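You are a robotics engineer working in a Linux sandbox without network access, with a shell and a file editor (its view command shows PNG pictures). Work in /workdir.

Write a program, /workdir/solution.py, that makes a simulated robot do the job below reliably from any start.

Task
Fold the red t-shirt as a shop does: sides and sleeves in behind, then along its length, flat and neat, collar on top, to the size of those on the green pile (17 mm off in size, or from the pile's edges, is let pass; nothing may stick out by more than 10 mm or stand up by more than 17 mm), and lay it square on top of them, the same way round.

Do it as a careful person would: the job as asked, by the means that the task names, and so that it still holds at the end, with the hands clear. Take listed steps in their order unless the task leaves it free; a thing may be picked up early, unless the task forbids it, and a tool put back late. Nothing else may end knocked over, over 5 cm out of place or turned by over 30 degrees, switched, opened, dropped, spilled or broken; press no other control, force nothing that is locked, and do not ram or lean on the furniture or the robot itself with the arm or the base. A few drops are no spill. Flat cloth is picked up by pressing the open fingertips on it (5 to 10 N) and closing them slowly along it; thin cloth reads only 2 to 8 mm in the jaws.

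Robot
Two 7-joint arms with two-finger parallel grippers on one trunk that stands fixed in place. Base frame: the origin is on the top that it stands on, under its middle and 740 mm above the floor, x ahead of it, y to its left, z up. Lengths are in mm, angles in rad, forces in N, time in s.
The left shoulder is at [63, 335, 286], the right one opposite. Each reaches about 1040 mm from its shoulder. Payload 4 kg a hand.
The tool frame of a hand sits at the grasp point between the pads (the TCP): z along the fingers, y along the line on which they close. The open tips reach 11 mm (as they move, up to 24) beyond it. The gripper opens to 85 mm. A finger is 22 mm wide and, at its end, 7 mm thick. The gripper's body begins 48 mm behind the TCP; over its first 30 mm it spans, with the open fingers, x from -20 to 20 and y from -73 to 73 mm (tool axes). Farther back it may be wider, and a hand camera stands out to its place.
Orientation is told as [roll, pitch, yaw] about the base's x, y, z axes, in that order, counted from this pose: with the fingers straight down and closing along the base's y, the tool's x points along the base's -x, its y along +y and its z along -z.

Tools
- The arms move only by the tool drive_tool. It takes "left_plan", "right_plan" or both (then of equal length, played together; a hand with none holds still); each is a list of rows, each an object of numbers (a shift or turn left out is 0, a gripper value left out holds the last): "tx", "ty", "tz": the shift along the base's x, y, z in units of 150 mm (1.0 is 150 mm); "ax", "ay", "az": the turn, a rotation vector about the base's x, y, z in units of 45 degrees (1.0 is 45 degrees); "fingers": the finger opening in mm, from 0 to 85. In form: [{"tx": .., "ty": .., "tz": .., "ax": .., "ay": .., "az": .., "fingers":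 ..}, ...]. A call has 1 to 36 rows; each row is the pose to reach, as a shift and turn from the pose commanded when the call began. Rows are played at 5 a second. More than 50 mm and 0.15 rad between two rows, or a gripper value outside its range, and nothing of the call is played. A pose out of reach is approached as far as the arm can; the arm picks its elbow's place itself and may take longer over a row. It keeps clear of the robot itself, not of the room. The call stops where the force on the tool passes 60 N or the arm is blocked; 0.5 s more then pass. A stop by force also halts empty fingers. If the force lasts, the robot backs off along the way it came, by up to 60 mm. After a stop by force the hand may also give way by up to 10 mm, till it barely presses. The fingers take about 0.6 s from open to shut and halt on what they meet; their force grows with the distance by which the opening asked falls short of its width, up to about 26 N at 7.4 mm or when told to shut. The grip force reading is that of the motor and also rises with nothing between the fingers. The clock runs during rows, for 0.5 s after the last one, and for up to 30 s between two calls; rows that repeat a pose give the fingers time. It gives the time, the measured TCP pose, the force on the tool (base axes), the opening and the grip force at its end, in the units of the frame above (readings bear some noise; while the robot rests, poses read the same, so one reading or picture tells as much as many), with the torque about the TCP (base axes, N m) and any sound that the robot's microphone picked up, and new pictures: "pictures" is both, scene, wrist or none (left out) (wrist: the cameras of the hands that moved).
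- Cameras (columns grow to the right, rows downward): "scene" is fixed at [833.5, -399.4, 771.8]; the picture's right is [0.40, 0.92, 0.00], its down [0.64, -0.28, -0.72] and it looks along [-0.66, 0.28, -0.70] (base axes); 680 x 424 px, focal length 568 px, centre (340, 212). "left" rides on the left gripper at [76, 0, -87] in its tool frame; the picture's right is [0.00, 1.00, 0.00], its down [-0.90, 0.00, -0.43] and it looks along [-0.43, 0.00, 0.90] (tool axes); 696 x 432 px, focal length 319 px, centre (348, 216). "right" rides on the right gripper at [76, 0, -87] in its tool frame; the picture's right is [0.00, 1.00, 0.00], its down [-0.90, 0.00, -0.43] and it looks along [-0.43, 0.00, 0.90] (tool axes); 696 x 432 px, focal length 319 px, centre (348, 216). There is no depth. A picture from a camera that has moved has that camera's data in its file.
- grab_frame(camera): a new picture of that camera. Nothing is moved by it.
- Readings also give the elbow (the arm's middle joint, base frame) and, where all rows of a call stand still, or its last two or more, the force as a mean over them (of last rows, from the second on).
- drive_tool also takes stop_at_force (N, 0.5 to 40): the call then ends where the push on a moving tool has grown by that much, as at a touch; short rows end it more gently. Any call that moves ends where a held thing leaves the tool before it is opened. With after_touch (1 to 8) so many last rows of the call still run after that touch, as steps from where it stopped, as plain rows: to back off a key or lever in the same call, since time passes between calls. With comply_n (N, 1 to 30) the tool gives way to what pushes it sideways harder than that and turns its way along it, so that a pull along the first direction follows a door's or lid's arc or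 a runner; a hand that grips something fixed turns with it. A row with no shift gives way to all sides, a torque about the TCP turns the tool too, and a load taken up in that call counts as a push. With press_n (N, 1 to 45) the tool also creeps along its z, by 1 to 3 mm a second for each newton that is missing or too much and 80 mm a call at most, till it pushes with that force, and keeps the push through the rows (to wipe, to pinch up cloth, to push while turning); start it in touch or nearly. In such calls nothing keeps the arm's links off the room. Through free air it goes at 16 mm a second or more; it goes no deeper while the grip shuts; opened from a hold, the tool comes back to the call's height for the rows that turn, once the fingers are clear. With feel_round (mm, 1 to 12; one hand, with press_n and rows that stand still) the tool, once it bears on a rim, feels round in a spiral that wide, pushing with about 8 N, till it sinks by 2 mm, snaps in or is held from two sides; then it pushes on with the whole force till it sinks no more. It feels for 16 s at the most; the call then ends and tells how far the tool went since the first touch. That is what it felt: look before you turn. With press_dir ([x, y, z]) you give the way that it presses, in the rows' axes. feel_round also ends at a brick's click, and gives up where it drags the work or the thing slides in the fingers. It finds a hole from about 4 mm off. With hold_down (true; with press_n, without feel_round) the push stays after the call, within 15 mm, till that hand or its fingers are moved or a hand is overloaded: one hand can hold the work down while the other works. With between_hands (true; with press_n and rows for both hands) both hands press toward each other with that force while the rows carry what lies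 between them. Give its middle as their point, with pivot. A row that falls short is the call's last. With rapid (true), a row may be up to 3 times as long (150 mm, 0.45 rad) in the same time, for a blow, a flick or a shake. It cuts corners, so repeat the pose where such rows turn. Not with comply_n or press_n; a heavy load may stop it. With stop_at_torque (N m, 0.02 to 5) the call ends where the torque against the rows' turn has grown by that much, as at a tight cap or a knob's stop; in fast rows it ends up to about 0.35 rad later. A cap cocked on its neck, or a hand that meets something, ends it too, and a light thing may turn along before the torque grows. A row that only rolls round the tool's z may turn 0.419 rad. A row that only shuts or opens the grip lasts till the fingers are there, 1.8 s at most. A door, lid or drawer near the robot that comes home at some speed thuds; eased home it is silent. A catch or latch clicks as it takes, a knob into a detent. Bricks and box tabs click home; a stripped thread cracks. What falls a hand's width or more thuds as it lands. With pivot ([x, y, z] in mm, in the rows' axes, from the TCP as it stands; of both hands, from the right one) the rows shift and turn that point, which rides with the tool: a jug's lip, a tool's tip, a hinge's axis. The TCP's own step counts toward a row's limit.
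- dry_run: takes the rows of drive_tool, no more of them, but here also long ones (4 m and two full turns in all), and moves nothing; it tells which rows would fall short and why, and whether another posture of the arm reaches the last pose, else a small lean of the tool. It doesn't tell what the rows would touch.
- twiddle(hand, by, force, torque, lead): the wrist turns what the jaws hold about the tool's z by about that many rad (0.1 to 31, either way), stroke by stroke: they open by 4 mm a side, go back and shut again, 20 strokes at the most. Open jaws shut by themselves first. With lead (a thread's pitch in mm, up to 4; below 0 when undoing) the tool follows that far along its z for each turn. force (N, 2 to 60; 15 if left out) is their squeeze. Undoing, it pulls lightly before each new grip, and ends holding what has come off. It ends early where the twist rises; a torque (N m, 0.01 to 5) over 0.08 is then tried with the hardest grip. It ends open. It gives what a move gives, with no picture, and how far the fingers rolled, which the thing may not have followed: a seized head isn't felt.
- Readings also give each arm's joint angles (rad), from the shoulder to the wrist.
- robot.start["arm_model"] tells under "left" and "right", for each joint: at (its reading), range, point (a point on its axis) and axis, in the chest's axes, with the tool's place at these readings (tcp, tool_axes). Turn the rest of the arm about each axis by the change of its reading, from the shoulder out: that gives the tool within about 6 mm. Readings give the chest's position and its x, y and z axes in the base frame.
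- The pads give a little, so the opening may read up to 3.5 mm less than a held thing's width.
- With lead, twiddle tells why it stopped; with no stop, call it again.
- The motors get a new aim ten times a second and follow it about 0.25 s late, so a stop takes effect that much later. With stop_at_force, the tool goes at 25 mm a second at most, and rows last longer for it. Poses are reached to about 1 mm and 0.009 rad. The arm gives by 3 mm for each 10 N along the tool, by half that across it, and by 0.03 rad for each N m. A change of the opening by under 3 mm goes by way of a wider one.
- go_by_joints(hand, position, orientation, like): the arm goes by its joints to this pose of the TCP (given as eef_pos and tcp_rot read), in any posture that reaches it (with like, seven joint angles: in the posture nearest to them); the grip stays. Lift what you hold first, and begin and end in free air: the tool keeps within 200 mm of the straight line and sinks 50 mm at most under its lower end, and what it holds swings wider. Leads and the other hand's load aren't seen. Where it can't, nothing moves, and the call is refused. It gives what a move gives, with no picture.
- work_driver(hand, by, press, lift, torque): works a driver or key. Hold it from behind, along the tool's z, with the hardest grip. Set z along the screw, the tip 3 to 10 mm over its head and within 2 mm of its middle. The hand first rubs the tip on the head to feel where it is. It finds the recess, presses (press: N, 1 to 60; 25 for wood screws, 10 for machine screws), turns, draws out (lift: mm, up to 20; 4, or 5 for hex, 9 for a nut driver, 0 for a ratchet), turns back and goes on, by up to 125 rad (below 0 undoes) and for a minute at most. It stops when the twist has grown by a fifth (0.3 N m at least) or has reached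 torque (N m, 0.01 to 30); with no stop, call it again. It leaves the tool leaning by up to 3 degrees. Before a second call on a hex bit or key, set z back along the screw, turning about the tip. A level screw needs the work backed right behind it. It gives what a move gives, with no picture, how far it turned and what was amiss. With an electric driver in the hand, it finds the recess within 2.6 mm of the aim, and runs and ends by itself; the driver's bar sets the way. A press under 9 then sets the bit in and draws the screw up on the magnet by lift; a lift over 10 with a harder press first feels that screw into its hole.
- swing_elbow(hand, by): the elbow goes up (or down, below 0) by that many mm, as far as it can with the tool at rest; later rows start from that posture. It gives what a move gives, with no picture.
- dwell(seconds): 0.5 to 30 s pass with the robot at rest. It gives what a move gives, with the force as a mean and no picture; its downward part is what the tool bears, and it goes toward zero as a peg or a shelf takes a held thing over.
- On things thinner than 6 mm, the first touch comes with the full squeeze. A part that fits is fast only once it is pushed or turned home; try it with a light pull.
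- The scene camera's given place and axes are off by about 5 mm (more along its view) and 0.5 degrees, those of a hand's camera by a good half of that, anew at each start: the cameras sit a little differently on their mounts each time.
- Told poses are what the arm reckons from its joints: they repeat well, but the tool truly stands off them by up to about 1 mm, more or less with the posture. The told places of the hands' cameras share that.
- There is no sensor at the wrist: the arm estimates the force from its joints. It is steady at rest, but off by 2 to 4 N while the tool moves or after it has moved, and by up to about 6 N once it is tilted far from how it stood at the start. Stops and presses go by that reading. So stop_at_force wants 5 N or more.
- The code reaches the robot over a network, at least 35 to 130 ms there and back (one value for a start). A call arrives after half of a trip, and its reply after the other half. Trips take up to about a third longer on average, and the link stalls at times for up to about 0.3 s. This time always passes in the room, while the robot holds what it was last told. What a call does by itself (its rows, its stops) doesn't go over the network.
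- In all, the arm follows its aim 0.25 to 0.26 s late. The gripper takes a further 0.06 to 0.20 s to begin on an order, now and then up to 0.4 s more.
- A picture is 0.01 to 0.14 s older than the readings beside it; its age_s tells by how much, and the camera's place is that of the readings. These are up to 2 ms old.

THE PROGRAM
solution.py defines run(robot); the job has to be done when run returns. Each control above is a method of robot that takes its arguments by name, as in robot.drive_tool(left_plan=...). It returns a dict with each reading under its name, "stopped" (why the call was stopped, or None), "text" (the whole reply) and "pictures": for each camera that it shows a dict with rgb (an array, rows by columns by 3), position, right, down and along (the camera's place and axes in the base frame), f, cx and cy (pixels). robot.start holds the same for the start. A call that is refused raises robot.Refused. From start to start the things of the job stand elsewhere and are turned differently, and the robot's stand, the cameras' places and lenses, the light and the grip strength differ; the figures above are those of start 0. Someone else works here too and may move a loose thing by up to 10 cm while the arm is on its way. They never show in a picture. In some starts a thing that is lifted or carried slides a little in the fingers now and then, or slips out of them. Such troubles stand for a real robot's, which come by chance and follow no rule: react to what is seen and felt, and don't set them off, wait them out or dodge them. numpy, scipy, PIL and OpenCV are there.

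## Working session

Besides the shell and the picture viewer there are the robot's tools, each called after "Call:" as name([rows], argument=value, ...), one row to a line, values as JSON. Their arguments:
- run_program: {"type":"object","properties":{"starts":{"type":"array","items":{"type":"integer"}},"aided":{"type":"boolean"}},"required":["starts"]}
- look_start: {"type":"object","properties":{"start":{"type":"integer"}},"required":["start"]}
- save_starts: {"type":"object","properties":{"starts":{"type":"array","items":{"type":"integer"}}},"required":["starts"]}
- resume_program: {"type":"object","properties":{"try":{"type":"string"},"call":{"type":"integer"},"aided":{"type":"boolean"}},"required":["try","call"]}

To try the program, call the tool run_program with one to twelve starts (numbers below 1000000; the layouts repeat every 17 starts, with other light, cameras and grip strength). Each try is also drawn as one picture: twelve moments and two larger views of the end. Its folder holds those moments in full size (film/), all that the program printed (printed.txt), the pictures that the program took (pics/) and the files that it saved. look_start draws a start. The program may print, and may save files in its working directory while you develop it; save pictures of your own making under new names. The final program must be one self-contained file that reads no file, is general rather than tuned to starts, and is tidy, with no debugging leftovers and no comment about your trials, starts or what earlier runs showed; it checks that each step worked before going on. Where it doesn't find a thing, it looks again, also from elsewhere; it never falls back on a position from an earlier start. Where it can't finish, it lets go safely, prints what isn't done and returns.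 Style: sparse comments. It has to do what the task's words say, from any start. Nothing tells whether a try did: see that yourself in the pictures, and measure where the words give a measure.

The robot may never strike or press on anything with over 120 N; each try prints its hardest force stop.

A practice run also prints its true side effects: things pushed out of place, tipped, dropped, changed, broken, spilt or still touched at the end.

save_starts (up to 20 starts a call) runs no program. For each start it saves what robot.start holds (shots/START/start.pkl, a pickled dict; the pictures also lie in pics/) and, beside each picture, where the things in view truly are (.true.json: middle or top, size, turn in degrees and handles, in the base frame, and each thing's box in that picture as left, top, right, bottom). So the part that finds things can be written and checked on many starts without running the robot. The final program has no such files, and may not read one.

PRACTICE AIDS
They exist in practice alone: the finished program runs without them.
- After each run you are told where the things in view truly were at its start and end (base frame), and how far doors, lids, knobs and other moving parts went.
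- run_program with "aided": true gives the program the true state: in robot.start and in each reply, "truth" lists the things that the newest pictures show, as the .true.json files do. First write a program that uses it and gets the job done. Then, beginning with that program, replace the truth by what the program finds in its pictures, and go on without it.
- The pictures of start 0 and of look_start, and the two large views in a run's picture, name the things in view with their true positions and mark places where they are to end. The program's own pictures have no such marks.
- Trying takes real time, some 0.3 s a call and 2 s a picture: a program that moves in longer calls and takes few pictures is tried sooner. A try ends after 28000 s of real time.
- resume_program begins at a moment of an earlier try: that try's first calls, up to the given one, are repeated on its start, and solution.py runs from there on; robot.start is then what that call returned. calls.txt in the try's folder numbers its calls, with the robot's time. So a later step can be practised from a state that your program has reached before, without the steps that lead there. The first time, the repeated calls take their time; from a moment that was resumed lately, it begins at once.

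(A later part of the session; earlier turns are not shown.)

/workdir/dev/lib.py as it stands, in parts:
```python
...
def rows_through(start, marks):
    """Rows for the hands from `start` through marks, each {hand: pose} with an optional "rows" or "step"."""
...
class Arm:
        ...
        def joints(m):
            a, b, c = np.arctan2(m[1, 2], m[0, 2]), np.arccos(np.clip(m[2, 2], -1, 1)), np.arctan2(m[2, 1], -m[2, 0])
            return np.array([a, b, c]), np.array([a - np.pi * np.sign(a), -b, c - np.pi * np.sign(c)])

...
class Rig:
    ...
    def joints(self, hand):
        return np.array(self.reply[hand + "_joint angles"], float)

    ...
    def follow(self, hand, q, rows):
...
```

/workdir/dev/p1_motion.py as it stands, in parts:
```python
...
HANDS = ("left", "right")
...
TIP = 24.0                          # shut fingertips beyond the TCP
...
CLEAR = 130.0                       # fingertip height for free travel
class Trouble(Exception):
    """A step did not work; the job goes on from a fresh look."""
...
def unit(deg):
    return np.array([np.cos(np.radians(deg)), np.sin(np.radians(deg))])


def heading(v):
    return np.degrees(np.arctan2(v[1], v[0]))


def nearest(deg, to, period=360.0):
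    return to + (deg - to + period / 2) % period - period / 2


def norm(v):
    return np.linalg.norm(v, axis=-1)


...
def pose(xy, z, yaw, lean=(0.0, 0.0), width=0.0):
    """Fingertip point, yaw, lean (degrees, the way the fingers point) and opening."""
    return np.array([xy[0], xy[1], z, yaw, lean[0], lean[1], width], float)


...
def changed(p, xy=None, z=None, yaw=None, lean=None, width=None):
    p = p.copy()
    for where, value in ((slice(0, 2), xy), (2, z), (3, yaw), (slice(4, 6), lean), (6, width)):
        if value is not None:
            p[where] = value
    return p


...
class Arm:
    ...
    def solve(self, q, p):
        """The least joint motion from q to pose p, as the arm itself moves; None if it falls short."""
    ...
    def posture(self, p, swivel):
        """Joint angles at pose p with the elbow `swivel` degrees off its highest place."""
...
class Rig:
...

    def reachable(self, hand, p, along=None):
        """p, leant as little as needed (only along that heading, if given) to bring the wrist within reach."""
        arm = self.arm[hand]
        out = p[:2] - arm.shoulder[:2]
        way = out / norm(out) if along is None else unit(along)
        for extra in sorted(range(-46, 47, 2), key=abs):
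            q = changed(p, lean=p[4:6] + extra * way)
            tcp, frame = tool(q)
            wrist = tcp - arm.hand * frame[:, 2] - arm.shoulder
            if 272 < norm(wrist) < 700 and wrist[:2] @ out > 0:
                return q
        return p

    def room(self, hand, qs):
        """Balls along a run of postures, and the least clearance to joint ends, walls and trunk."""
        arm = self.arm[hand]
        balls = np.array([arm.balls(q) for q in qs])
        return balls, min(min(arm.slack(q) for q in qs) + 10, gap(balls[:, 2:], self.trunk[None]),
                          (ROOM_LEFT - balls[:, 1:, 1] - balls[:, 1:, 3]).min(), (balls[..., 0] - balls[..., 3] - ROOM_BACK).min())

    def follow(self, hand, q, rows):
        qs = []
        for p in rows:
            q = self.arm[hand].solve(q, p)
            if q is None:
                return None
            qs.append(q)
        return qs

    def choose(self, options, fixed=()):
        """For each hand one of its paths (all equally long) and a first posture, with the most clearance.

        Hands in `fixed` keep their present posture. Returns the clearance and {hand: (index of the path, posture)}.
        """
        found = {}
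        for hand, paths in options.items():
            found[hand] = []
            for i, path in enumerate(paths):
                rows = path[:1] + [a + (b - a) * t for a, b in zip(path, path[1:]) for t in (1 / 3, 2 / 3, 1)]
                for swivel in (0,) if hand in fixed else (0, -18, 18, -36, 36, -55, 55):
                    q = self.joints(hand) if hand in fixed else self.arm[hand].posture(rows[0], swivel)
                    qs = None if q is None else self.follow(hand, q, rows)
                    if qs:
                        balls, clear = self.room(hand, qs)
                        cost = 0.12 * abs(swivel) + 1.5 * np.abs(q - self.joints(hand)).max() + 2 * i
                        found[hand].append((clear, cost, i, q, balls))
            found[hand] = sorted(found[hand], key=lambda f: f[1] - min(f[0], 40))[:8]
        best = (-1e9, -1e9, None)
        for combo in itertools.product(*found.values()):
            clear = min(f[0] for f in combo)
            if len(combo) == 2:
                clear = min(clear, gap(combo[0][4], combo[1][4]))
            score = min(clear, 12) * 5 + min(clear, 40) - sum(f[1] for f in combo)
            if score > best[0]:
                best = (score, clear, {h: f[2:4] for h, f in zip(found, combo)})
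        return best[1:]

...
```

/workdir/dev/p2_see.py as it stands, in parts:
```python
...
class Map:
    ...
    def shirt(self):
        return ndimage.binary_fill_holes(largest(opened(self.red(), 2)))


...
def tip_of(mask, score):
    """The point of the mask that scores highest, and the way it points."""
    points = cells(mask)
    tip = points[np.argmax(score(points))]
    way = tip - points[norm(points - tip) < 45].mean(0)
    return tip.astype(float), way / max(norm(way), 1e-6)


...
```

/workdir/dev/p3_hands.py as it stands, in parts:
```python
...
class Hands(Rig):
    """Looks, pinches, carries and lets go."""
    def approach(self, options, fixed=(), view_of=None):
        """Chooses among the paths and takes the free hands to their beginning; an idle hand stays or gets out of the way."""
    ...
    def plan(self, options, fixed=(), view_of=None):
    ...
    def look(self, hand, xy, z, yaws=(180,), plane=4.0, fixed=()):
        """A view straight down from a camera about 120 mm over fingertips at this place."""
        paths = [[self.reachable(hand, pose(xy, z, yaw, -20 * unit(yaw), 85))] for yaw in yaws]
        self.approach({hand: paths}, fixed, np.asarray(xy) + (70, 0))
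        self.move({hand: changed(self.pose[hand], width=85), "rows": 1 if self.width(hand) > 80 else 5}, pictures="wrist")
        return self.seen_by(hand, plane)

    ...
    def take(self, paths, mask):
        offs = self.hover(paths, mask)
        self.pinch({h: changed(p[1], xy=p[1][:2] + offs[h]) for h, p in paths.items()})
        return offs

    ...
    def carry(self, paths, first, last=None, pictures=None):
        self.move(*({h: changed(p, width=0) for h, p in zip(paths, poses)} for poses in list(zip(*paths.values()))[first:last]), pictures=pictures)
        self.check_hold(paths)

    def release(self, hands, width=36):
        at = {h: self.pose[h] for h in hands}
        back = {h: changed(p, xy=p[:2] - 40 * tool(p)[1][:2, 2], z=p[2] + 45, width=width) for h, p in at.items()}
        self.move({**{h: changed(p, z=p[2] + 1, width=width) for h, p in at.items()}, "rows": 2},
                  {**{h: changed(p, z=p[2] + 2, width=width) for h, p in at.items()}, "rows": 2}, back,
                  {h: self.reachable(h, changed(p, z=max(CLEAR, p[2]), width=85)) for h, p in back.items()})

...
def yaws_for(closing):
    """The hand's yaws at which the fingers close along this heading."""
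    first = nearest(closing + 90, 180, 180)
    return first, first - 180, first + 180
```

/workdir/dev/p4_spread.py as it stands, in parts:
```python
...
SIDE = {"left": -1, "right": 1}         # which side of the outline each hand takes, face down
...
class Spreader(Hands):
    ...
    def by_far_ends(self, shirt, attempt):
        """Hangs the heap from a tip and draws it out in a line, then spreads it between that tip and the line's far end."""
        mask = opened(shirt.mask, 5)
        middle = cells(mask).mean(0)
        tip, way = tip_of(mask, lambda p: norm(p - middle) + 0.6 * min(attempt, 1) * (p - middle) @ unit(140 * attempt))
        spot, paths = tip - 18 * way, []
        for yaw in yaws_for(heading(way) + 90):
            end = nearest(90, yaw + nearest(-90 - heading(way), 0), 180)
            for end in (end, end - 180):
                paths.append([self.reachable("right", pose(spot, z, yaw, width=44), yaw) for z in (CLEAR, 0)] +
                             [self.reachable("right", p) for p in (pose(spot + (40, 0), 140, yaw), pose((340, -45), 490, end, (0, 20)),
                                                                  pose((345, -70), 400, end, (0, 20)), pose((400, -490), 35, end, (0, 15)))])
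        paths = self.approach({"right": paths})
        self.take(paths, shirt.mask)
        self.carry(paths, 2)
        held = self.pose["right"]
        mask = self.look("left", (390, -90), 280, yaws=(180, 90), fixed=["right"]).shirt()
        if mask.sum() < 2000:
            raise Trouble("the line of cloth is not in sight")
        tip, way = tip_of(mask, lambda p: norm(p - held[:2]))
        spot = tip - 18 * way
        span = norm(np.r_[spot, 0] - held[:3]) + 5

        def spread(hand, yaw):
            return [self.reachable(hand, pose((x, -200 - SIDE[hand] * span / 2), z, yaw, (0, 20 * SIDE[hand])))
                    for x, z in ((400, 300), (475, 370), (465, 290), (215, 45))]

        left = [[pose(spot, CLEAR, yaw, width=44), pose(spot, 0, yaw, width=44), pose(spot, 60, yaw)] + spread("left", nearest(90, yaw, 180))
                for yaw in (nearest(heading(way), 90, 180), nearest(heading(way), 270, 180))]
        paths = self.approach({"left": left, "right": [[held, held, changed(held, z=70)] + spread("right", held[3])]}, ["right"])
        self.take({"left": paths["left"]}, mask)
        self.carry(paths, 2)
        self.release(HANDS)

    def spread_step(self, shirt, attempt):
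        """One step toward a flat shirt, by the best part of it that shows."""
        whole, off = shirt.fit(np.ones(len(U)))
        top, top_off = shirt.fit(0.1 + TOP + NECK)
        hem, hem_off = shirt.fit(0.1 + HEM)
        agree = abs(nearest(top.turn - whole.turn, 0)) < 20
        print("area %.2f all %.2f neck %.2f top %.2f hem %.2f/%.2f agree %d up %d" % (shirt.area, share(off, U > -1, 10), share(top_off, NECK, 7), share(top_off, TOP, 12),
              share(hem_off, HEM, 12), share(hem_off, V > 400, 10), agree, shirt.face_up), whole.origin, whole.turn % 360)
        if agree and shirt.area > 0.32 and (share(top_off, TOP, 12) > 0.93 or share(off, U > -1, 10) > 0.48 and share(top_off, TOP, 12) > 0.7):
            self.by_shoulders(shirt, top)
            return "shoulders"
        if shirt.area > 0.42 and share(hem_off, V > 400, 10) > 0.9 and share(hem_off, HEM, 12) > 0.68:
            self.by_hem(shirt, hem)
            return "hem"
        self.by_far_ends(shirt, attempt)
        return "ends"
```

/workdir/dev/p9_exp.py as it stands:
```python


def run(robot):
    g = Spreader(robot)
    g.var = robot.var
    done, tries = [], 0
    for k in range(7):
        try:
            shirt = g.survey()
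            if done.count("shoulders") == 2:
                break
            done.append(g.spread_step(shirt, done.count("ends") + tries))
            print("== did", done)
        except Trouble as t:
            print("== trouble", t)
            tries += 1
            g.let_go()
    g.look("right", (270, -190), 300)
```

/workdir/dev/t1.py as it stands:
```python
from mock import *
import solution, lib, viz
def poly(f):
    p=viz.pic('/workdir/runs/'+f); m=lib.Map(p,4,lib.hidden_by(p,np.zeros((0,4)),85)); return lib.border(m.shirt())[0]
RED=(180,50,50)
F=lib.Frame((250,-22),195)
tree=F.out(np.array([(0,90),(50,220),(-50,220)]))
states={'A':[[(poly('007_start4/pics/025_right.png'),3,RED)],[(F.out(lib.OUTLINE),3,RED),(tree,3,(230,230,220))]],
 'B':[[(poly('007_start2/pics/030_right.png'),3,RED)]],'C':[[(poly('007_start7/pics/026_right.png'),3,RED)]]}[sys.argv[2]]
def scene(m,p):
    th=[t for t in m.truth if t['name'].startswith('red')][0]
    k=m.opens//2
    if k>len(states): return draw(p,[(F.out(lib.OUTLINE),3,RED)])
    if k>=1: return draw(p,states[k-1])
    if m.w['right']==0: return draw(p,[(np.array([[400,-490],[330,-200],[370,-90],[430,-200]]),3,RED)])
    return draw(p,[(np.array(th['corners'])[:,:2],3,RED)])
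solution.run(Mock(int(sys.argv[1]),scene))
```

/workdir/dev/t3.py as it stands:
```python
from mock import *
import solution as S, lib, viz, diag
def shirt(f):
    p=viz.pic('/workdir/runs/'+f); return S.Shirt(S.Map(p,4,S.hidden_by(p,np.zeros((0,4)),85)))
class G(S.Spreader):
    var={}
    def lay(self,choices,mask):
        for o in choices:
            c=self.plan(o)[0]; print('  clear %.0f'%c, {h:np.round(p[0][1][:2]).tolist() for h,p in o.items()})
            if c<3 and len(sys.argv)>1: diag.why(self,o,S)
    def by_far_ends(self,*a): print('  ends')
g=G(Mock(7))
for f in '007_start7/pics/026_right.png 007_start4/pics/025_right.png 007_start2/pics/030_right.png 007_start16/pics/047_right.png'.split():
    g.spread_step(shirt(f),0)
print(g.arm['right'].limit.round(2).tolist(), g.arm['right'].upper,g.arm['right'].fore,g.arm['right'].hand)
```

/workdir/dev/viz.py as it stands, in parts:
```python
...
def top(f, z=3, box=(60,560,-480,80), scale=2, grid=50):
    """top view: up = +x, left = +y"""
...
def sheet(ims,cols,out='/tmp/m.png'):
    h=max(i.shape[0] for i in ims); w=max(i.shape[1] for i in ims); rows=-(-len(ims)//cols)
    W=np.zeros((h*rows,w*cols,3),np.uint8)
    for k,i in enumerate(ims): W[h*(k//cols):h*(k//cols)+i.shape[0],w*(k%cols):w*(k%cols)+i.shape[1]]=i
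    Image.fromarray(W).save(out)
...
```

```bash
cd /workdir/dev; python3 - <<'E'
s=open('p1_motion.py').read()
a=s.index('    def reachable(self'); b=s.index('    def room(self')
s=s[:a]+'''    def reachable(self, hand, p, along=None):
        """p with the nearest lean (changed only along that heading, if given) that suits the arm's elbow and wrist."""
        arm, steps = self.arm[hand], np.arange(-90, 91, 2.0)
        extra = np.stack(np.meshgrid(steps, steps), -1).reshape(-1, 2) if along is None else steps[:, None] * unit(along)
        lean = p[4:6] + extra
        size = np.radians(norm(lean))
        way = np.c_[np.radians(lean) * np.sinc(size / np.pi)[:, None], -np.cos(size)]
        wrist = p[:3] - (arm.hand + TIP) * way - arm.shoulder
        far = norm(wrist)[:, None]
        up = (0, 0, 1) - wrist * wrist[:, 2:] / far ** 2
        part = np.clip((far ** 2 + arm.upper ** 2 - arm.fore ** 2) / (2 * far), -arm.upper, arm.upper)
        fore = wrist * (1 - part / far) - np.sqrt(arm.upper ** 2 - part ** 2) * up / norm(up)[:, None]
        good = ((far[:, 0] > 276) & (far[:, 0] < 700) & (size < np.radians(56)) & ((fore * way).sum(1) > -0.25 * arm.fore)
                & (wrist[:, :2] @ unit(heading(p[:2] - arm.shoulder[:2])) > 120))
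        return changed(p, lean=lean[np.argmin(norm(extra) + 1e3 * ~good)])

'''+s[b:]
open('p1_motion.py','w').write(s)
E
./build.sh "{}" p1_motion.py p2_see.py p3_hands.py p4_spread.py p9_exp.py; python3 t3.py | cut -c1-140; python3 t1.py 7 A 2>&1 | grep -vE "^#|^      T|^drift" | cut -c1-150 | head -12
```

```text
area 0.37 all 0.40 neck 0.52 top 1.00 hem 0.33/0.13 agree 1 up 0 [ 325.5 -165.6] 90.82517849542492
  clear -65 {'left': [288.0, -297.0], 'right': [289.0, -46.0]}
  clear -3 {'left': [289.0, -46.0], 'right': [288.0, -297.0]}
area 0.57 all 0.38 neck 0.76 top 0.77 hem 0.95/1.00 agree 0 up 0 [ 120.9 -371.2] 332.22468834985693
  clear 12 {'left': [204.0, 36.0], 'right': [423.0, -96.0]}
  clear 12 {'left': [423.0, -96.0], 'right': [204.0, 36.0]}
area 0.77 all 0.55 neck 1.00 top 0.81 hem 0.72/0.75 agree 1 up 0 [ 441.1 -314.7] 53.283096977910546
  clear -68 {'left': [311.0, -374.0], 'right': [480.0, -211.0]}
  clear 22 {'left': [480.0, -211.0], 'right': [311.0, -374.0]}
area 0.97 all 0.69 neck 0.76 top 0.96 hem 1.00/0.98 agree 1 up 1 [306.2   3.8] 189.98294538168184
  clear 12 {'left': [193.0, -56.0], 'right': [441.0, 1.0]}
  clear 16 {'left': [441.0, 1.0], 'right': [193.0, -56.0]}
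[[-3.05, 3.05], [-2.2, 2.2], [-3.05, 3.05], [0.03, 2.53], [-3.05, 3.05], [-2.04, 2.04], [-3.05, 3.05]] 420.7953237358859 314.3040022458131 3
approach clear 61 {'right': array([ 1.1, -0.3,  0. ,  1.4,  0.3,  1.8, -1. ])}
area 0.20 all 0.27 neck 0.71 top 0.74 hem 0.85/0.78 agree 0 up 0 [ 73.3 223.5] 223.26505745068744
approach clear 32 {'right': array([ 1.3,  0.2,  0. ,  2.2, -0. ,  0.7, -1.6])}
approach clear 54 {'left': array([ 0.7,  0.4,  0. ,  1.5, -0.3,  1.1,  0.9])}
approach clear -41 {'left': array([1. , 0.7, 0. , 1.4, 0. , 1.1, 0.5])}
== trouble out of reach
approach clear 61 {'right': array([ 1.1, -0.3,  0. ,  1.4,  0.3,  1.8, -1. ]), 'left': array([ 0.3,  0.4,  0. ,  1.3, -0. ,  1.5,  0.2])}
area 0.20 all 0.27 neck 0.71 top 0.74 hem 0.85/0.78 agree 0 up 0 [ 73.3 223.5] 223.26505745068744
approach clear 32 {'right': array([ 1.3,  0.2,  0. ,  2.2, -0. ,  0.7, -1.7])}
approach clear 55 {'left': array([ 1.1,  0.4,  0. ,  1.4,  0.3,  1.2, -1.2])}
approach clear -40 {'left': array([1. , 0.7, 0. , 1.4, 0. , 1.1, 0.6])}
== trouble out of reach
```

```bash
cd /workdir/dev; python3 - <<'E'
s=open('p4_spread.py').read()
a=s.index('        spot, paths = tip - 18 * way, []'); b=s.index('    def spread_step')
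s=s[:a]+'''        spot, paths = tip - 18 * way, []

        def spread(hand, yaw, span):
            return [self.reachable(hand, pose((x, -195 - SIDE[hand] * span / 2), z, yaw, (0, lean * SIDE[hand])))
                    for x, z, lean in ((400, 300, 20), (475, 370, 20), (465, 290, 20), (345, 170, 10), (225, 45, 0))]

        for yaw in yaws_for(heading(way) + 90):
            end = nearest(90, yaw + nearest(-90 - heading(way), 0), 180)
            for end in (end, end - 180, end + 180):
                line = (pose(spot + (40, 0), 140, yaw), pose((340, -45), 490, end, (0, 20)), pose((345, -70), 400, end, (0, 20)),
                        pose((400, -490), 35, end, (0, 15)))
                paths.append([self.reachable("right", pose(spot, z, yaw, width=44), yaw) for z in (CLEAR, 0)] +
                             [self.reachable("right", p) for p in line] + spread("right", end, 440))
        paths = self.approach({"right": paths})
        self.take(paths, shirt.mask)
        self.carry(paths, 2, 6)
        held = self.pose["right"]
        mask = self.look("left", (390, -90), 280, yaws=(180, 90), fixed=["right"]).shirt()
        if mask.sum() < 2000:
            raise Trouble("the line of cloth is not in sight")
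        tip, way = tip_of(mask, lambda p: norm(p - held[:2]))
        spot = tip - 18 * way
        span = norm(np.r_[spot, 0] - held[:3]) + 5
        left = [[self.reachable("left", pose(spot, z, yaw, width=44), yaw) for z in (CLEAR, 0, 60)] + spread("left", nearest(90, yaw, 180), span)
                for yaw in yaws_for(heading(way) + 90)]
        paths = self.approach({"left": left, "right": [[held, held, changed(held, z=70)] + spread("right", held[3], span)]}, ["right"])
        self.take({"left": paths["left"]}, mask)
        self.carry(paths, 2)
        self.release(HANDS)

'''+s[b:]
open('p4_spread.py','w').write(s)
E
./build.sh "{}" p1_motion.py p2_see.py p3_hands.py p4_spread.py p9_exp.py; for s in 7 4 12 6 9 16 2 14 0 1 3 5; do echo -n "$s: "; python3 t1.py $s A 2>&1 | grep -E "clear|==|!!|Error" | sed 's/approach clear//; s/{.*//' | cut -c1-90 | head -24 | tr -d '\n'; echo; done
```

```text
7:  61  30  104  31 == did ['ends'] 61  13 == did ['ends', 'hem'] 61  14 == did ['ends', 'hem', 'shoulders'] 61  18 == did ['ends', 'hem', 'shoulders', 'shoulders'] 61  77 
4:  63  35  104  37 == did ['ends'] 63  12 == did ['ends', 'hem'] 63  15 == did ['ends', 'hem', 'shoulders'] 63  18 == did ['ends', 'hem', 'shoulders', 'shoulders'] 63  77 
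12:  61  33  104  35 == did ['ends'] 61  13 == did ['ends', 'hem'] 61  14 == did ['ends', 'hem', 'shoulders'] 61  17 == did ['ends', 'hem', 'shoulders', 'shoulders'] 61  77 
6:  62  34  130  36 == did ['ends'] 62  12 == did ['ends', 'hem'] 62  15 == did ['ends', 'hem', 'shoulders'] 62  18 == did ['ends', 'hem', 'shoulders', 'shoulders'] 62  77 
9:  63  33  104  35 == did ['ends'] 63  12 == did ['ends', 'hem'] 63  14 == did ['ends', 'hem', 'shoulders'] 63  18 == did ['ends', 'hem', 'shoulders', 'shoulders'] 63  77 
16:  61  32  104  33 == did ['ends'] 61  13 == did ['ends', 'hem'] 61  14 == did ['ends', 'hem', 'shoulders'] 61  17 == did ['ends', 'hem', 'shoulders', 'shoulders'] 61  77 
2:  61  21  70  23 == did ['ends'] 61  12 == did ['ends', 'hem'] 61  14 == did ['ends', 'hem', 'shoulders'] 61  17 == did ['ends', 'hem', 'shoulders', 'shoulders'] 61  77 
14:  63  35  104  37 == did ['ends'] 63  12 == did ['ends', 'hem'] 63  15 == did ['ends', 'hem', 'shoulders'] 63  18 == did ['ends', 'hem', 'shoulders', 'shoulders'] 63  77 
0:  62  31    !! short right 30 [ 395.4 -461.4   88.6] 15 0.06 [-2.98, -0.78, -2.05, 1.96, -0.87, 1.1   !! short right 31 [ 400.  -496.2   58.2] 30 0.12 [-2.98, -0.9, -2.02, 1.9, -0.93, 1.2, == trouble a move fell short: None   !! short right 0 [ 400.  -496.2   58.7] 30 0.12 [-2.98, -0.9, -2.02, 1.9, -0.93, 1.2, 2   !! short right 1 [ 400.  -496.2   59.2] 30 0.12 [-2.98, -0.89, -2.02, 1.9, -0.93, 1.2,    !! short right 2 [ 400.  -496.2   59.7] 29 0.12 [-2.98, -0.89, -2.02, 1.9, -0.93, 1.2,    !! short right 3 [ 400.  -496.2   60.2] 29 0.12 [-2.98, -0.89, -2.02, 1.9, -0.93, 1.2,    !! short right 4 [ 402.5 -503.   103.2] 25 0.1 [-2.98, -0.83, -1.95, 1.87, -0.87, 1.28,   !! short right 5 [ 402.5 -503.   140.8] 19 0.07 [-2.98, -0.77, -1.9, 1.84, -0.82, 1.35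, 62  33    !! short right 30 [ 395.4 -461.4   88.6] 15 0.06 [-2.98, -0.78, -2.06, 1.96, -0.87, 1.1   !! short right 31 [ 400.  -496.2   58.2] 30 0.12 [-2.98, -0.9, -2.02, 1.9, -0.93, 1.2, == trouble a move fell short: None   !! short right 0 [ 400.  -496.2   58.7] 30 0.12 [-2.98, -0.89, -2.02, 1.9, -0.93, 1.2,    !! short right 1 [ 400.  -496.2   59.2] 30 0.12 [-2.98, -0.89, -2.02, 1.9, -0.93, 1.2,    !! short right 2 [ 400.  -496.2   59.7] 29 0.12 [-2.98, -0.89, -2.02, 1.9, -0.93, 1.2,    !! short right 3 [ 400.  -496.2   60.2] 29 0.12 [-2.98, -0.89, -2.02, 1.9, -0.93, 1.2,    !! short right 4 [ 402.5 -503.   103.2] 25 0.1 [-2.98, -0.83, -1.95, 1.87, -0.87, 1.28,   !! short right 5 [ 402.5 -503.   140.8] 19 0.07 [-2.98, -0.77, -1.9, 1.84, -0.82, 1.35, 62  12 
1:  61  32  104  34 == did ['ends'] 61  12 == did ['ends', 'hem'] 61  14 == did ['ends', 'hem', 'shoulders'] 61  17 == did ['ends', 'hem', 'shoulders', 'shoulders'] 61  77 
3:  63  32  130  34 == did ['ends'] 63  12 == did ['ends', 'hem'] 63  14 == did ['ends', 'hem', 'shoulders'] 63  18 == did ['ends', 'hem', 'shoulders', 'shoulders'] 63  77 
5:  61  34  130  36 == did ['ends'] 61  13 == did ['ends', 'hem'] 61  14 == did ['ends', 'hem', 'shoulders'] 61  17 == did ['ends', 'hem', 'shoulders', 'shoulders'] 61  77 
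```

```bash
cd /workdir/dev; cat > t4.py <<'E'
import sys, runpy
sys.path.insert(0,'/workdir')
import numpy as np, solution as S
old=S.Hands.approach
def ap(self,options,fixed=(),view_of=None):
    clear,paths,goals=self.plan(options,fixed,view_of)
    for h,path in (paths or {}).items():
        if len(path)>1:
            q=goals[h][1] if h in goals else self.joints(h)
            rows=S.rows_through({h:path[0]},[{h:p} for p in path[1:]])[h]
            qs=self.follow(h,q,rows)
            rows = path[:1] + [a + (b - a) * t for a, b in zip(path, path[1:]) for t in (1 / 3, 2 / 3, 1)]
            q3=np.array(self.follow(h,q,rows))
            print('QQ',h,np.round(q,1).tolist(),'q2min %.2f'%q3[:,1].min(),'end',np.round(q3[-1],1).tolist(),'fine',None if qs is None else np.round(qs[-1],1).tolist())
    return old(self,options,fixed,view_of)
S.Hands.approach=ap
runpy.run_path('t1.py',run_name='__main__')
E
python3 t4.py 0 A | grep QQ | head -1;  python3 t4.py 7 A | grep QQ | cut -c1-170
```

```text
QQ right [-1.0, -0.3, -1.9, 2.3, -0.4, 0.8, -0.9] q2min -0.67 end [-1.1, 0.6, -0.9, 2.4, 0.8, 0.8, 1.1] fine [-2.8, -0.7, -2.0, 2.4, -0.7, 0.8, 2.9]
QQ right [0.6, 0.4, -0.9, 2.2, 0.4, 0.8, -2.0] q2min 0.01 end [-0.8, 0.5, -0.4, 2.4, 0.3, 0.6, -1.5] fine [-0.7, 0.4, -0.3, 2.4, 0.2, 0.5, -1.4]
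QQ left [1.0, 0.7, 0.0, 1.4, 0.0, 1.1, 0.5] q2min 0.25 end [1.1, 0.5, -0.1, 2.1, 0.1, 0.5, 0.4] fine [1.1, 0.5, -0.0, 2.1, 0.0, 0.5, 0.4]
QQ right [-0.9, 0.7, -0.3, 1.9, -0.0, 0.7, -1.0] q2min 0.20 end [-0.5, 0.5, -0.3, 2.4, 0.3, 0.6, -1.6] fine [-0.5, 0.5, -0.3, 2.4, 0.3, 0.6, -1.6]
QQ left [1.1, 0.3, 0.0, 2.1, -0.0, 0.8, -2.2] q2min 0.27 end [1.0, 1.3, -0.3, 0.6, 0.4, 0.9, 0.0] fine [1.0, 1.3, -0.3, 0.6, 0.4, 0.9, 0.1]
QQ right [1.0, 0.5, 0.6, 1.8, -0.4, 0.9, 0.9] q2min -0.42 end [-0.3, 0.9, 0.9, 2.3, -0.9, 1.0, 0.6] fine [-0.3, 0.8, 0.9, 2.3, -0.9, 1.0, 0.6]
QQ left [1.4, 0.5, 0.0, 1.8, 0.0, 0.9, -1.6] q2min 0.41 end [0.4, 0.7, -0.4, 2.2, 0.5, -0.1, 1.8] fine [0.4, 0.7, -0.4, 2.2, 0.5, -0.1, 1.8]
QQ right [0.8, 0.5, 0.0, 1.8, -0.0, 0.9, 2.6] q2min -0.42 end [1.0, 0.8, -0.6, 2.0, 0.7, 1.0, -1.9] fine [1.0, 0.8, -0.6, 2.0, 0.7, 1.0, -1.9]
QQ left [0.8, 0.5, 0.0, 1.6, 0.0, 1.0, -1.1] q2min 0.55 end [0.3, 0.7, -0.4, 2.2, -0.2, -0.1, -0.7] fine [0.3, 0.7, -0.4, 2.2, -0.2, -0.1, -0.7]
QQ right [1.3, 0.1, 0.0, 2.3, -0.0, 0.7, -1.0] q2min -0.55 end [1.4, 0.7, -0.1, 2.1, 0.3, 0.8, -1.5] fine [1.4, 0.7, -0.1, 2.1, 0.3, 0.8, -1.5]
```

```bash
cd /workdir/dev; python3 - <<'E'
s=open('p1_motion.py').read()
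a=s.index('    def follow(self'); b=s.index('        best = (-1e9, -1e9, None)')
s=s[:a]+'''    def follow(self, hand, q, path, parts):
        """The postures that the arm passes along a path, with each leg cut in so many parts; None if it falls short."""
        qs = []
        for p in path[:1] + [a + (b - a) * (k + 1) / parts for a, b in zip(path, path[1:]) for k in range(parts)]:
            q = self.arm[hand].solve(q, p)
            if q is None:
                return None
            qs.append(q)
        return np.array(qs)

    def choose(self, options, fixed=()):
        """For each hand one of its paths (all equally long) and a first posture, with the most clearance.

        Hands in `fixed` keep their present posture. Returns the clearance and {hand: (index of the path, posture)}.
        """
        found = {}
        for hand, paths in options.items():
            runs = []
            for i, path in enumerate(paths):
                for swivel in (0,) if hand in fixed else (0, -18, 18, -36, 36, -55, 55):
                    q = self.joints(hand) if hand in fixed else self.arm[hand].posture(path[0], swivel)
                    qs = None if q is None else self.follow(hand, q, path, 3)
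                    if qs is not None:
                        balls, clear = self.room(hand, qs)
                        twist = np.maximum(np.abs(qs[:, (0, 2)]) - 1.5, 0).max()
                        cost = 0.12 * abs(swivel) + 1.5 * np.abs(q - self.joints(hand)).max() + 2 * i + 25 * twist
                        runs.append((clear, cost, i, q, balls, qs[-1]))
            found[hand] = []
            for clear, cost, i, q, balls, last in sorted(runs, key=lambda f: f[1] - min(f[0], 40))[:7]:
                fine = self.follow(hand, q, paths[i], 8) if len(paths[i]) > 1 else [last]
                if fine is not None:
                    found[hand].append((clear - 60 * max(np.abs(fine[-1] - last).max() - 0.15, 0), cost, i, q, balls))
'''+s[b:]
open('p1_motion.py','w').write(s)
E
./build.sh "{17:{}, 18:dict(u=110), 19:dict(u=145), 20:dict(closing=0,inside=14), 21:dict(w=30,inside=7), 22:dict(w=50,inside=12), 23:dict(span=8), 24:dict(u=95), 25:dict(u=165), 26:dict(closing=0,inside=14,u=140,span=-20), 27:dict(u=135,span=6,inside=12), 28:{}}" p1_motion.py p2_see.py p3_hands.py p4_spread.py p9_exp.py; for s in 0 7 2; do echo -n "$s: "; python3 t1.py $s A 2>&1 | grep -E "clear|==|!!|Error" | sed 's/approach clear//; s/{.*//' | cut -c1-90 | head -24 | tr -d '\n'; echo; done; time python3 t3.py | cut -c1-100
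```

```text
0:  62  34  104  36 == did ['ends'] 62  12 == did ['ends', 'hem'] 62  14 == did ['ends', 'hem', 'shoulders'] 62  18 == did ['ends', 'hem', 'shoulders', 'shoulders'] 62  77 
7:  61  30  104  31 == did ['ends'] 61  13 == did ['ends', 'hem'] 61  14 == did ['ends', 'hem', 'shoulders'] 61  18 == did ['ends', 'hem', 'shoulders', 'shoulders'] 61  77 
2:  61  21  70  23 == did ['ends'] 61  12 == did ['ends', 'hem'] 61  14 == did ['ends', 'hem', 'shoulders'] 61  17 == did ['ends', 'hem', 'shoulders', 'shoulders'] 61  77 
area 0.37 all 0.40 neck 0.52 top 1.00 hem 0.33/0.13 agree 1 up 0 [ 325.5 -165.6] 90.82517849542492
  clear -65 {'left': [288.0, -297.0], 'right': [289.0, -46.0]}
  clear -4 {'left': [289.0, -46.0], 'right': [288.0, -297.0]}
area 0.57 all 0.38 neck 0.76 top 0.77 hem 0.95/1.00 agree 0 up 0 [ 120.9 -371.2] 332.22468834985693
  clear 12 {'left': [204.0, 36.0], 'right': [423.0, -96.0]}
  clear 12 {'left': [423.0, -96.0], 'right': [204.0, 36.0]}
area 0.77 all 0.55 neck 1.00 top 0.81 hem 0.72/0.75 agree 1 up 0 [ 441.1 -314.7] 53.283096977910546
  clear -68 {'left': [311.0, -374.0], 'right': [480.0, -211.0]}
  clear 22 {'left': [480.0, -211.0], 'right': [311.0, -374.0]}
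area 0.97 all 0.69 neck 0.76 top 0.96 hem 1.00/0.98 agree 1 up 1 [306.2   3.8] 189.98294538168184
  clear 12 {'left': [193.0, -56.0], 'right': [441.0, 1.0]}
  clear 16 {'left': [441.0, 1.0], 'right': [193.0, -56.0]}
[[-3.05, 3.05], [-2.2, 2.2], [-3.05, 3.05], [0.03, 2.53], [-3.05, 3.05], [-2.04, 2.04], [-3.05, 3.05
real	0m22.990s
user	0m23.035s
sys	0m0.159s
```

Call:
run_program(starts=[17,18,19,20,21,22,23,24,25,26,27,28], aided=true)

```text
start 17: the program ran to its end; ended at 243 s after 55 calls; force stops 0; side effects: none; picture: runs/008_start17/film.png
truly, at the start (base frame, mm): red t-shirt middle [263.0, -137.0, 26.0], its own corners (two of the hem, then the upper outer ends) [[244.0, -138.0, 1.0], [298.0, -177.0, 1.0], [333.0, -201.0, 5.0], [173.0, -97.0, 1.0]], the middle of its top edge [310.0, -242.0, 1.0], 24% lying open; folded t-shirt middle [302.0, 251.0, 31.0], turned 65.0 degrees
truly, at the end (base frame, mm): red t-shirt middle [296.0, -161.0, 7.0], its own corners (two of the hem, then the upper outer ends) [[478.0, -338.0, 2.0], [179.0, -388.0, 6.0], [64.0, -64.0, 2.0], [481.0, -64.0, 1.0]], the middle of its top edge [301.0, -83.0, 5.0], 78% lying open; folded t-shirt middle [302.0, 251.0, 31.0], turned 65.0 degrees; folded t-shirt middle [293.0, 246.0, 10.0], turned 63.0 degrees

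start 18: the program ran to its end; ended at 370 s after 91 calls; force stops 0; side effects: none; picture: runs/008_start18/film.png
truly, at the start (base frame, mm): red t-shirt middle [262.0, -129.0, 26.0], its own corners (two of the hem, then the upper outer ends) [[243.0, -129.0, 1.0], [296.0, -170.0, 1.0], [330.0, -195.0, 5.0], [173.0, -86.0, 1.0]], the middle of its top edge [306.0, -235.0, 1.0], 24% lying open; battery cover middle [147.0, -550.0, 16.0], turned 180.0 degrees; folded t-shirt middle [326.0, 261.0, 31.0], turned 100.0 degrees
truly, at the end (base frame, mm): red t-shirt middle [297.0, -185.0, 5.0], its own corners (two of the hem, then the upper outer ends) [[511.0, -362.0, 7.0], [217.0, -442.0, 11.0], [120.0, -129.0, 1.0], [404.0, -61.0, 1.0]], the middle of its top edge [246.0, -6.0, 2.0], 90% lying open; folded t-shirt middle [326.0, 261.0, 31.0], turned 100.0 degrees; folded t-shirt middle [315.0, 249.0, 10.0], turned 98.0 degrees

start 19: the program ran to its end; ended at 320 s after 72 calls; force stops 0; side effects: none; picture: runs/008_start19/film.png
truly, at the start (base frame, mm): red t-shirt middle [228.0, -146.0, 26.0], its own corners (two of the hem, then the upper outer ends) [[209.0, -142.0, 1.0], [251.0, -194.0, 1.0], [277.0, -227.0, 5.0], [152.0, -82.0, 1.0]], the middle of its top edge [244.0, -260.0, 1.0], 24% lying open; folded t-shirt middle [314.0, 271.0, 31.0], turned 80.0 degrees; folded t-shirt middle [304.0, 273.0, 10.0], turned 77.0 degrees
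truly, at the end (base frame, mm): red t-shirt middle [298.0, -179.0, 4.0], its own corners (two of the hem, then the upper outer ends) [[512.0, -359.0, -3.0], [214.0, -426.0, 3.0], [93.0, -144.0, 2.0], [449.0, -45.0, 1.0]], the middle of its top edge [244.0, 12.0, 2.0], 95% lying open; folded t-shirt middle [314.0, 271.0, 31.0], turned 80.0 degrees; folded t-shirt middle [304.0, 273.0, 10.0], turned 77.0 degrees

start 20: the program ran to its end; ended at 223 s after 54 calls; force stops 0; side effects: none; picture: runs/008_start20/film.png
truly, at the start (base frame, mm): red t-shirt middle [243.0, -129.0, 26.0], its own corners (two of the hem, then the upper outer ends) [[224.0, -130.0, 1.0], [278.0, -169.0, 1.0], [313.0, -193.0, 5.0], [153.0, -89.0, 1.0]], the middle of its top edge [290.0, -234.0, 1.0], 24% lying open; folded t-shirt middle [326.0, 131.0, 31.0], turned 91.0 degrees; folded t-shirt middle [316.0, 127.0, 10.0], turned 89.0 degrees; battery cover middle [147.0, -550.0, 16.0], turned 180.0 degrees
truly, at the end (base frame, mm): red t-shirt middle [300.0, -189.0, 6.0], its own corners (two of the hem, then the upper outer ends) [[213.0, -447.0, 12.0], [499.0, -357.0, 2.0], [407.0, -65.0, 3.0], [149.0, -169.0, 5.0]], the middle of its top edge [252.0, -11.0, 2.0], 87% lying open; folded t-shirt middle [326.0, 131.0, 31.0], turned 91.0 degrees; folded t-shirt middle [316.0, 127.0, 10.0], turned 89.0 degrees

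start 21: the program ran to its end; ended at 253 s after 59 calls; force stops 0; side effects: none; picture: runs/008_start21/film.png
truly, at the start (base frame, mm): red t-shirt middle [257.0, -45.0, 26.0], its own corners (two of the hem, then the upper outer ends) [[240.0, -37.0, 1.0], [272.0, -96.0, 1.0], [292.0, -133.0, 5.0], [194.0, 31.0, 1.0]], the middle of its top edge [253.0, -160.0, 1.0], 24% lying open; folded t-shirt middle [328.0, 141.0, 31.0], turned 73.0 degrees; folded t-shirt middle [319.0, 139.0, 10.0], turned 70.0 degrees
truly, at the end (base frame, mm): red t-shirt middle [308.0, -199.0, 5.0], its own corners (two of the hem, then the upper outer ends) [[516.0, -363.0, 6.0], [223.0, -432.0, 2.0], [117.0, -148.0, 1.0], [393.0, -101.0, 13.0]], the middle of its top edge [251.0, -12.0, 2.0], 89% lying open; folded t-shirt middle [325.0, 158.0, 31.0], turned 72.0 degrees; folded t-shirt middle [318.0, 141.0, 10.0], turned 70.0 degrees

start 22: the program ran to its end; ended at 196 s after 44 calls; force stops 0; side effects: none; picture: runs/008_start22/film.png
truly, at the start (base frame, mm): red t-shirt middle [342.0, -136.0, 26.0], its own corners (two of the hem, then the upper outer ends) [[328.0, -123.0, 1.0], [336.0, -190.0, 1.0], [342.0, -231.0, 5.0], [310.0, -43.0, 1.0]], the middle of its top edge [297.0, -242.0, 1.0], 24% lying open
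truly, at the end (base frame, mm): red t-shirt middle [306.0, -190.0, 7.0], its own corners (two of the hem, then the upper outer ends) [[433.0, -373.0, 1.0], [164.0, -384.0, 8.0], [89.0, -67.0, 14.0], [462.0, -133.0, 10.0]], the middle of its top edge [319.0, 8.0, 2.0], 83% lying open; folded t-shirt middle [289.0, 258.0, 31.0], turned 60.0 degrees; folded t-shirt middle [280.0, 255.0, 10.0], turned 57.0 degrees

start 23: the program ran to its end; ended at 358 s after 85 calls; force stops 0; side effects: none; picture: runs/008_start23/film.png
truly, at the start (base frame, mm): red t-shirt middle [349.0, -46.0, 26.0], its own corners (two of the hem, then the upper outer ends) [[330.0, -45.0, 1.0], [380.0, -90.0, 1.0], [412.0, -117.0, 5.0], [264.0, 4.0, 1.0]], the middle of its top edge [384.0, -155.0, 1.0], 24% lying open; folded t-shirt middle [375.0, 181.0, 31.0], turned 66.0 degrees; folded t-shirt middle [366.0, 176.0, 10.0], turned 63.0 degrees; battery cover middle [197.0, -550.0, 16.0], turned 180.0 degrees
truly, at the end (base frame, mm): red t-shirt middle [301.0, -189.0, 6.0], its own corners (two of the hem, then the upper outer ends) [[480.0, -334.0, 4.0], [189.0, -438.0, 12.0], [91.0, -146.0, 1.0], [463.0, -72.0, 1.0]], the middle of its top edge [271.0, 5.0, 2.0], 88% lying open; folded t-shirt middle [375.0, 181.0, 31.0], turned 66.0 degrees; folded t-shirt middle [366.0, 176.0, 10.0], turned 63.0 degrees

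start 24: the program ran to its end; ended at 384 s after 93 calls; force stops 0; side effects: none; picture: runs/008_start24/film.png
truly, at the start (base frame, mm): red t-shirt middle [233.0, -70.0, 26.0], its own corners (two of the hem, then the upper outer ends) [[214.0, -71.0, 1.0], [268.0, -110.0, 1.0], [303.0, -134.0, 5.0], [143.0, -30.0, 1.0]], the middle of its top edge [280.0, -175.0, 1.0], 24% lying open; folded t-shirt middle [268.0, 183.0, 31.0], turned 74.0 degrees; battery cover middle [147.0, -550.0, 16.0], turned 180.0 degrees; folded t-shirt middle [258.0, 182.0, 10.0], turned 71.0 degrees
truly, at the end (base frame, mm): red t-shirt middle [289.0, -202.0, 8.0], its own corners (two of the hem, then the upper outer ends) [[215.0, -449.0, 7.0], [406.0, -353.0, 2.0], [426.0, -87.0, 1.0], [142.0, -185.0, 1.0]], the middle of its top edge [237.0, -5.0, 10.0], 75% lying open; folded t-shirt middle [268.0, 183.0, 31.0], turned 74.0 degrees; folded t-shirt middle [258.0, 182.0, 10.0], turned 71.0 degrees

start 25: the program ran to its end; ended at 216 s after 44 calls; force stops 0; side effects: none; picture: runs/008_start25/film.png
truly, at the start (base frame, mm): red t-shirt middle [318.0, -62.0, 26.0], its own corners (two of the hem, then the upper outer ends) [[300.0, -54.0, 1.0], [331.0, -113.0, 1.0], [352.0, -150.0, 5.0], [255.0, 15.0, 1.0]], the middle of its top edge [313.0, -177.0, 1.0], 24% lying open; folded t-shirt middle [303.0, 195.0, 31.0], turned 104.0 degrees; folded t-shirt middle [293.0, 182.0, 10.0], turned 101.0 degrees
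truly, at the end (base frame, mm): red t-shirt middle [305.0, -167.0, 6.0], its own corners (two of the hem, then the upper outer ends) [[508.0, -329.0, 1.0], [221.0, -421.0, 2.0], [53.0, -132.0, 3.0], [470.0, -20.0, 1.0]], the middle of its top edge [248.0, -29.0, 2.0], 89% lying open; folded t-shirt middle [303.0, 195.0, 31.0], turned 104.0 degrees; folded t-shirt middle [293.0, 182.0, 10.0], turned 101.0 degrees

start 26: the program ran to its end; ended at 204 s after 53 calls; force stops 0; side effects: none; picture: runs/008_start26/film.png
truly, at the start (base frame, mm): red t-shirt middle [282.0, -39.0, 26.0], its own corners (two of the hem, then the upper outer ends) [[265.0, -30.0, 1.0], [291.0, -92.0, 1.0], [308.0, -130.0, 5.0], [226.0, 42.0, 1.0]], the middle of its top edge [267.0, -153.0, 1.0], 24% lying open; folded t-shirt middle [324.0, 226.0, 31.0], turned 85.0 degrees; folded t-shirt middle [314.0, 228.0, 10.0], turned 82.0 degrees; battery cover middle [147.0, -550.0, 16.0], turned 180.0 degrees
truly, at the end (base frame, mm): red t-shirt middle [295.0, -192.0, 6.0], its own corners (two of the hem, then the upper outer ends) [[210.0, -449.0, 10.0], [505.0, -364.0, 0.0], [384.0, -69.0, 3.0], [147.0, -160.0, 1.0]], the middle of its top edge [241.0, -11.0, 2.0], 89% lying open; folded t-shirt middle [324.0, 226.0, 31.0], turned 85.0 degrees; folded t-shirt middle [314.0, 228.0, 10.0], turned 82.0 degrees

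start 27: the program ran to its end; ended at 194 s after 37 calls; force stops 0; side effects: none; picture: runs/008_start27/film.png
truly, at the start (base frame, mm): red t-shirt middle [345.0, -89.0, 26.0], its own corners (two of the hem, then the upper outer ends) [[330.0, -78.0, 1.0], [347.0, -142.0, 1.0], [359.0, -183.0, 5.0], [301.0, 0.0, 1.0]], the middle of its top edge [315.0, -200.0, 1.0], 24% lying open; folded t-shirt middle [322.0, 205.0, 31.0], turned 110.0 degrees; folded t-shirt middle [313.0, 195.0, 10.0], turned 108.0 degrees
truly, at the end (base frame, mm): red t-shirt middle [281.0, -115.0, 9.0], its own corners (two of the hem, then the upper outer ends) [[269.0, -346.0, 3.0], [457.0, -199.0, 7.0], [475.0, -24.0, 9.0], [60.0, -128.0, 27.0]], the middle of its top edge [253.0, -86.0, 32.0], 59% lying open; folded t-shirt middle [322.0, 205.0, 31.0], turned 110.0 degrees; folded t-shirt middle [313.0, 195.0, 10.0], turned 108.0 degrees

start 28: the program ran to its end; ended at 232 s after 59 calls; force stops 0; side effects: none; picture: runs/008_start28/film.png
truly, at the start (base frame, mm): red t-shirt middle [273.0, -79.0, 26.0], its own corners (two of the hem, then the upper outer ends) [[256.0, -71.0, 1.0], [288.0, -130.0, 1.0], [308.0, -167.0, 5.0], [210.0, -3.0, 1.0]], the middle of its top edge [270.0, -194.0, 1.0], 24% lying open; battery cover middle [147.0, -550.0, 16.0], turned 180.0 degrees; folded t-shirt middle [301.0, 268.0, 31.0], turned 117.0 degrees; folded t-shirt middle [295.0, 263.0, 10.0], turned 115.0 degrees
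truly, at the end (base frame, mm): red t-shirt middle [296.0, -195.0, 5.0], its own corners (two of the hem, then the upper outer ends) [[485.0, -380.0, 2.0], [192.0, -433.0, 7.0], [89.0, -180.0, 4.0], [443.0, -78.0, 1.0]], the middle of its top edge [249.0, -9.0, 2.0], 89% lying open; folded t-shirt middle [301.0, 268.0, 31.0], turned 117.0 degrees; folded t-shirt middle [295.0, 263.0, 10.0], turned 115.0 degrees
```

```bash
cd /workdir/runs; cat > ../dev/sumlog.sh <<'E'
#!/bin/bash
for d in "$@"; do echo "## $d $(grep -E '^#' $d/log.txt | tail -1 | cut -d' ' -f3,4)"; grep -E "^area|^== trouble|^choices|Traceback|STOPPED|!!" $d/log.txt | sed -E 's/np.float64\(([-0-9]*)\.[0-9]*\)/\1/g; s/\.[0-9]{5,}//; s/^#([0-9]+).*(STOPPED|!!)/#\1 \2/' | cut -c1-130; done
E
chmod +x ../dev/sumlog.sh; ../dev/sumlog.sh 008_start{17,18,21,22,24,27}; python3 - <<'E'
import sys,glob; sys.path.insert(0,'/workdir/dev')
from viz import *
sheet([top(sorted(glob.glob('/workdir/runs/008_start%d/pics/*right.png'%s))[-1],scale=.7,grid=0,box=(0,570,-500,80))[0] for s in range(17,29)],4)
E
```

```text
## 008_start17 t243.2 r756
area 0.26 all 0.23 neck 0.86 top 0.83 hem 0.60/0.64 agree 0 up 0 [ 315.7 -275.9] 336
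area 0.43 all 0.47 neck 0.86 top 1.00 hem 0.74/0.92 agree 1 up 0 [ 337.5 -184.7] 91
choices [-62, 18]
area 0.78 all 0.46 neck 0.81 top 1.00 hem 1.00/1.00 agree 1 up 1 [147.2   6.5] 206
choices [16, -6]
#38 !! the left upper arm leant on something, up to 22 N
== trouble a move fell short: stopped in row 7 (left hand): the arm was blocked (upper arm on something outside); the commanded po
#39 !! the left upper arm leant on something, up to 33 N
#40 !! the left upper arm leant on something, up to 9 N
#41 !! the left upper arm leant on something, up to 14 N
area 0.89 all 0.59 neck 0.86 top 0.75 hem 1.00/1.00 agree 1 up 0 [273.1  28.4] 189
choices [15, 15]
## 008_start18 t369.9 r1252
area 0.26 all 0.22 neck 0.86 top 0.83 hem 0.59/0.62 agree 0 up 0 [ 317.5 -273.2] 334
area 0.53 all 0.40 neck 0.62 top 0.81 hem 0.75/0.98 agree 0 up 0 [ 380.2 -368.3] 46
choices [-1000000000.0, -7]
area 0.59 all 0.39 neck 0.86 top 0.81 hem 0.76/0.92 agree 1 up 0 [ 233.4 -239.3] 218
choices [-6, -52]
area 0.64 all 0.38 neck 0.71 top 0.92 hem 0.84/0.74 agree 0 up 1 [ 210.  -224.1] 232
area 0.74 all 0.59 neck 0.71 top 0.85 hem 0.99/0.94 agree 0 up 0 [ 102.6 -202.3] 270
choices [12, -62]
area 1.00 all 0.77 neck 1.00 top 1.00 hem 0.95/0.89 agree 1 up 0 [261.5 -50.7] 195
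choices [27, 13]
area 1.01 all 0.67 neck 1.00 top 1.00 hem 1.00/1.00 agree 1 up 0 [242.7 -13.5] 196
choices [29, 13]
## 008_start21 t253.3 r828
area 0.26 all 0.25 neck 0.90 top 0.83 hem 0.59/0.64 agree 0 up 0 [ 242.1 -191.6] 309
area 0.52 all 0.40 neck 0.86 top 0.77 hem 0.67/0.77 agree 0 up 0 [ 111.4 -408.8] 332
area 0.68 all 0.61 neck 0.95 top 1.00 hem 0.67/0.55 agree 1 up 0 [421.6 -80.7] 127
choices [-23, 20]
area 1.02 all 0.57 neck 1.00 top 1.00 hem 0.93/0.89 agree 1 up 1 [233.  -16.1] 194
choices [15, 19]
## 008_start22 t195.9 r596
area 0.26 all 0.31 neck 0.81 top 0.77 hem 0.60/0.64 agree 0 up 0 [ 280.7 -270.7] 288
area 0.68 all 0.47 neck 0.52 top 0.96 hem 0.69/0.62 agree 1 up 0 [ 445.3 -340.8] 51
choices [-66, 19]
area 0.92 all 0.48 neck 0.62 top 1.00 hem 0.84/0.81 agree 1 up 1 [166.3 -39.5] 213
choices [15, 19]
## 008_start24 t383.8 r1227
area 0.26 all 0.24 neck 0.86 top 0.88 hem 0.58/0.62 agree 0 up 0 [ 287.5 -211. ] 336
area 0.52 all 0.40 neck 0.62 top 0.77 hem 0.61/0.57 agree 1 up 0 [ 386.2 -347.2] 50
area 0.61 all 0.41 neck 0.62 top 0.79 hem 0.85/0.85 agree 0 up 0 [ 96.2 -43.7] 209
area 0.40 all 0.27 neck 0.90 top 0.60 hem 0.76/0.96 agree 0 up 0 [103.  -37.3] 205
area 0.55 all 0.49 neck 0.57 top 1.00 hem 0.72/0.96 agree 1 up 0 [ 374.3 -268.5] 55
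choices [-60, -0]
area 0.79 all 0.52 neck 0.81 top 0.94 hem 0.76/0.77 agree 1 up 1 [281.9 -10. ] 191
choices [-9, 15]
## 008_start27 t194.0 r599
area 0.26 all 0.23 neck 0.86 top 0.79 hem 0.59/0.62 agree 0 up 0 [ 298.  -228.9] 296
area 0.37 all 0.47 neck 1.00 top 1.00 hem 0.29/0.15 agree 1 up 0 [ 327.6 -195.2] 91
choices [-60, 8]
area 0.66 all 0.34 neck 0.86 top 0.77 hem 0.86/0.91 agree 0 up 1 [489.8  23.8] 128
choices [-25, -27]
== trouble out of reach
area 0.66 all 0.34 neck 0.86 top 0.77 hem 0.86/0.91 agree 0 up 1 [489.6  23.9] 128
choices [-25, -27]
== trouble out of reach
area 0.66 all 0.34 neck 0.86 top 0.77 hem 0.86/0.91 agree 0 up 1 [489.8  23.6] 128
choices [-25, -27]
== trouble out of reach
area 0.66 all 0.34 neck 0.86 top 0.77 hem 0.86/0.91 agree 0 up 1 [489.5  23.9] 128
choices [-25, -27]
== trouble out of reach
area 0.66 all 0.34 neck 0.86 top 0.77 hem 0.86/0.91 agree 0 up 1 [489.6  23.9] 128
choices [-25, -27]
== trouble out of reach
```

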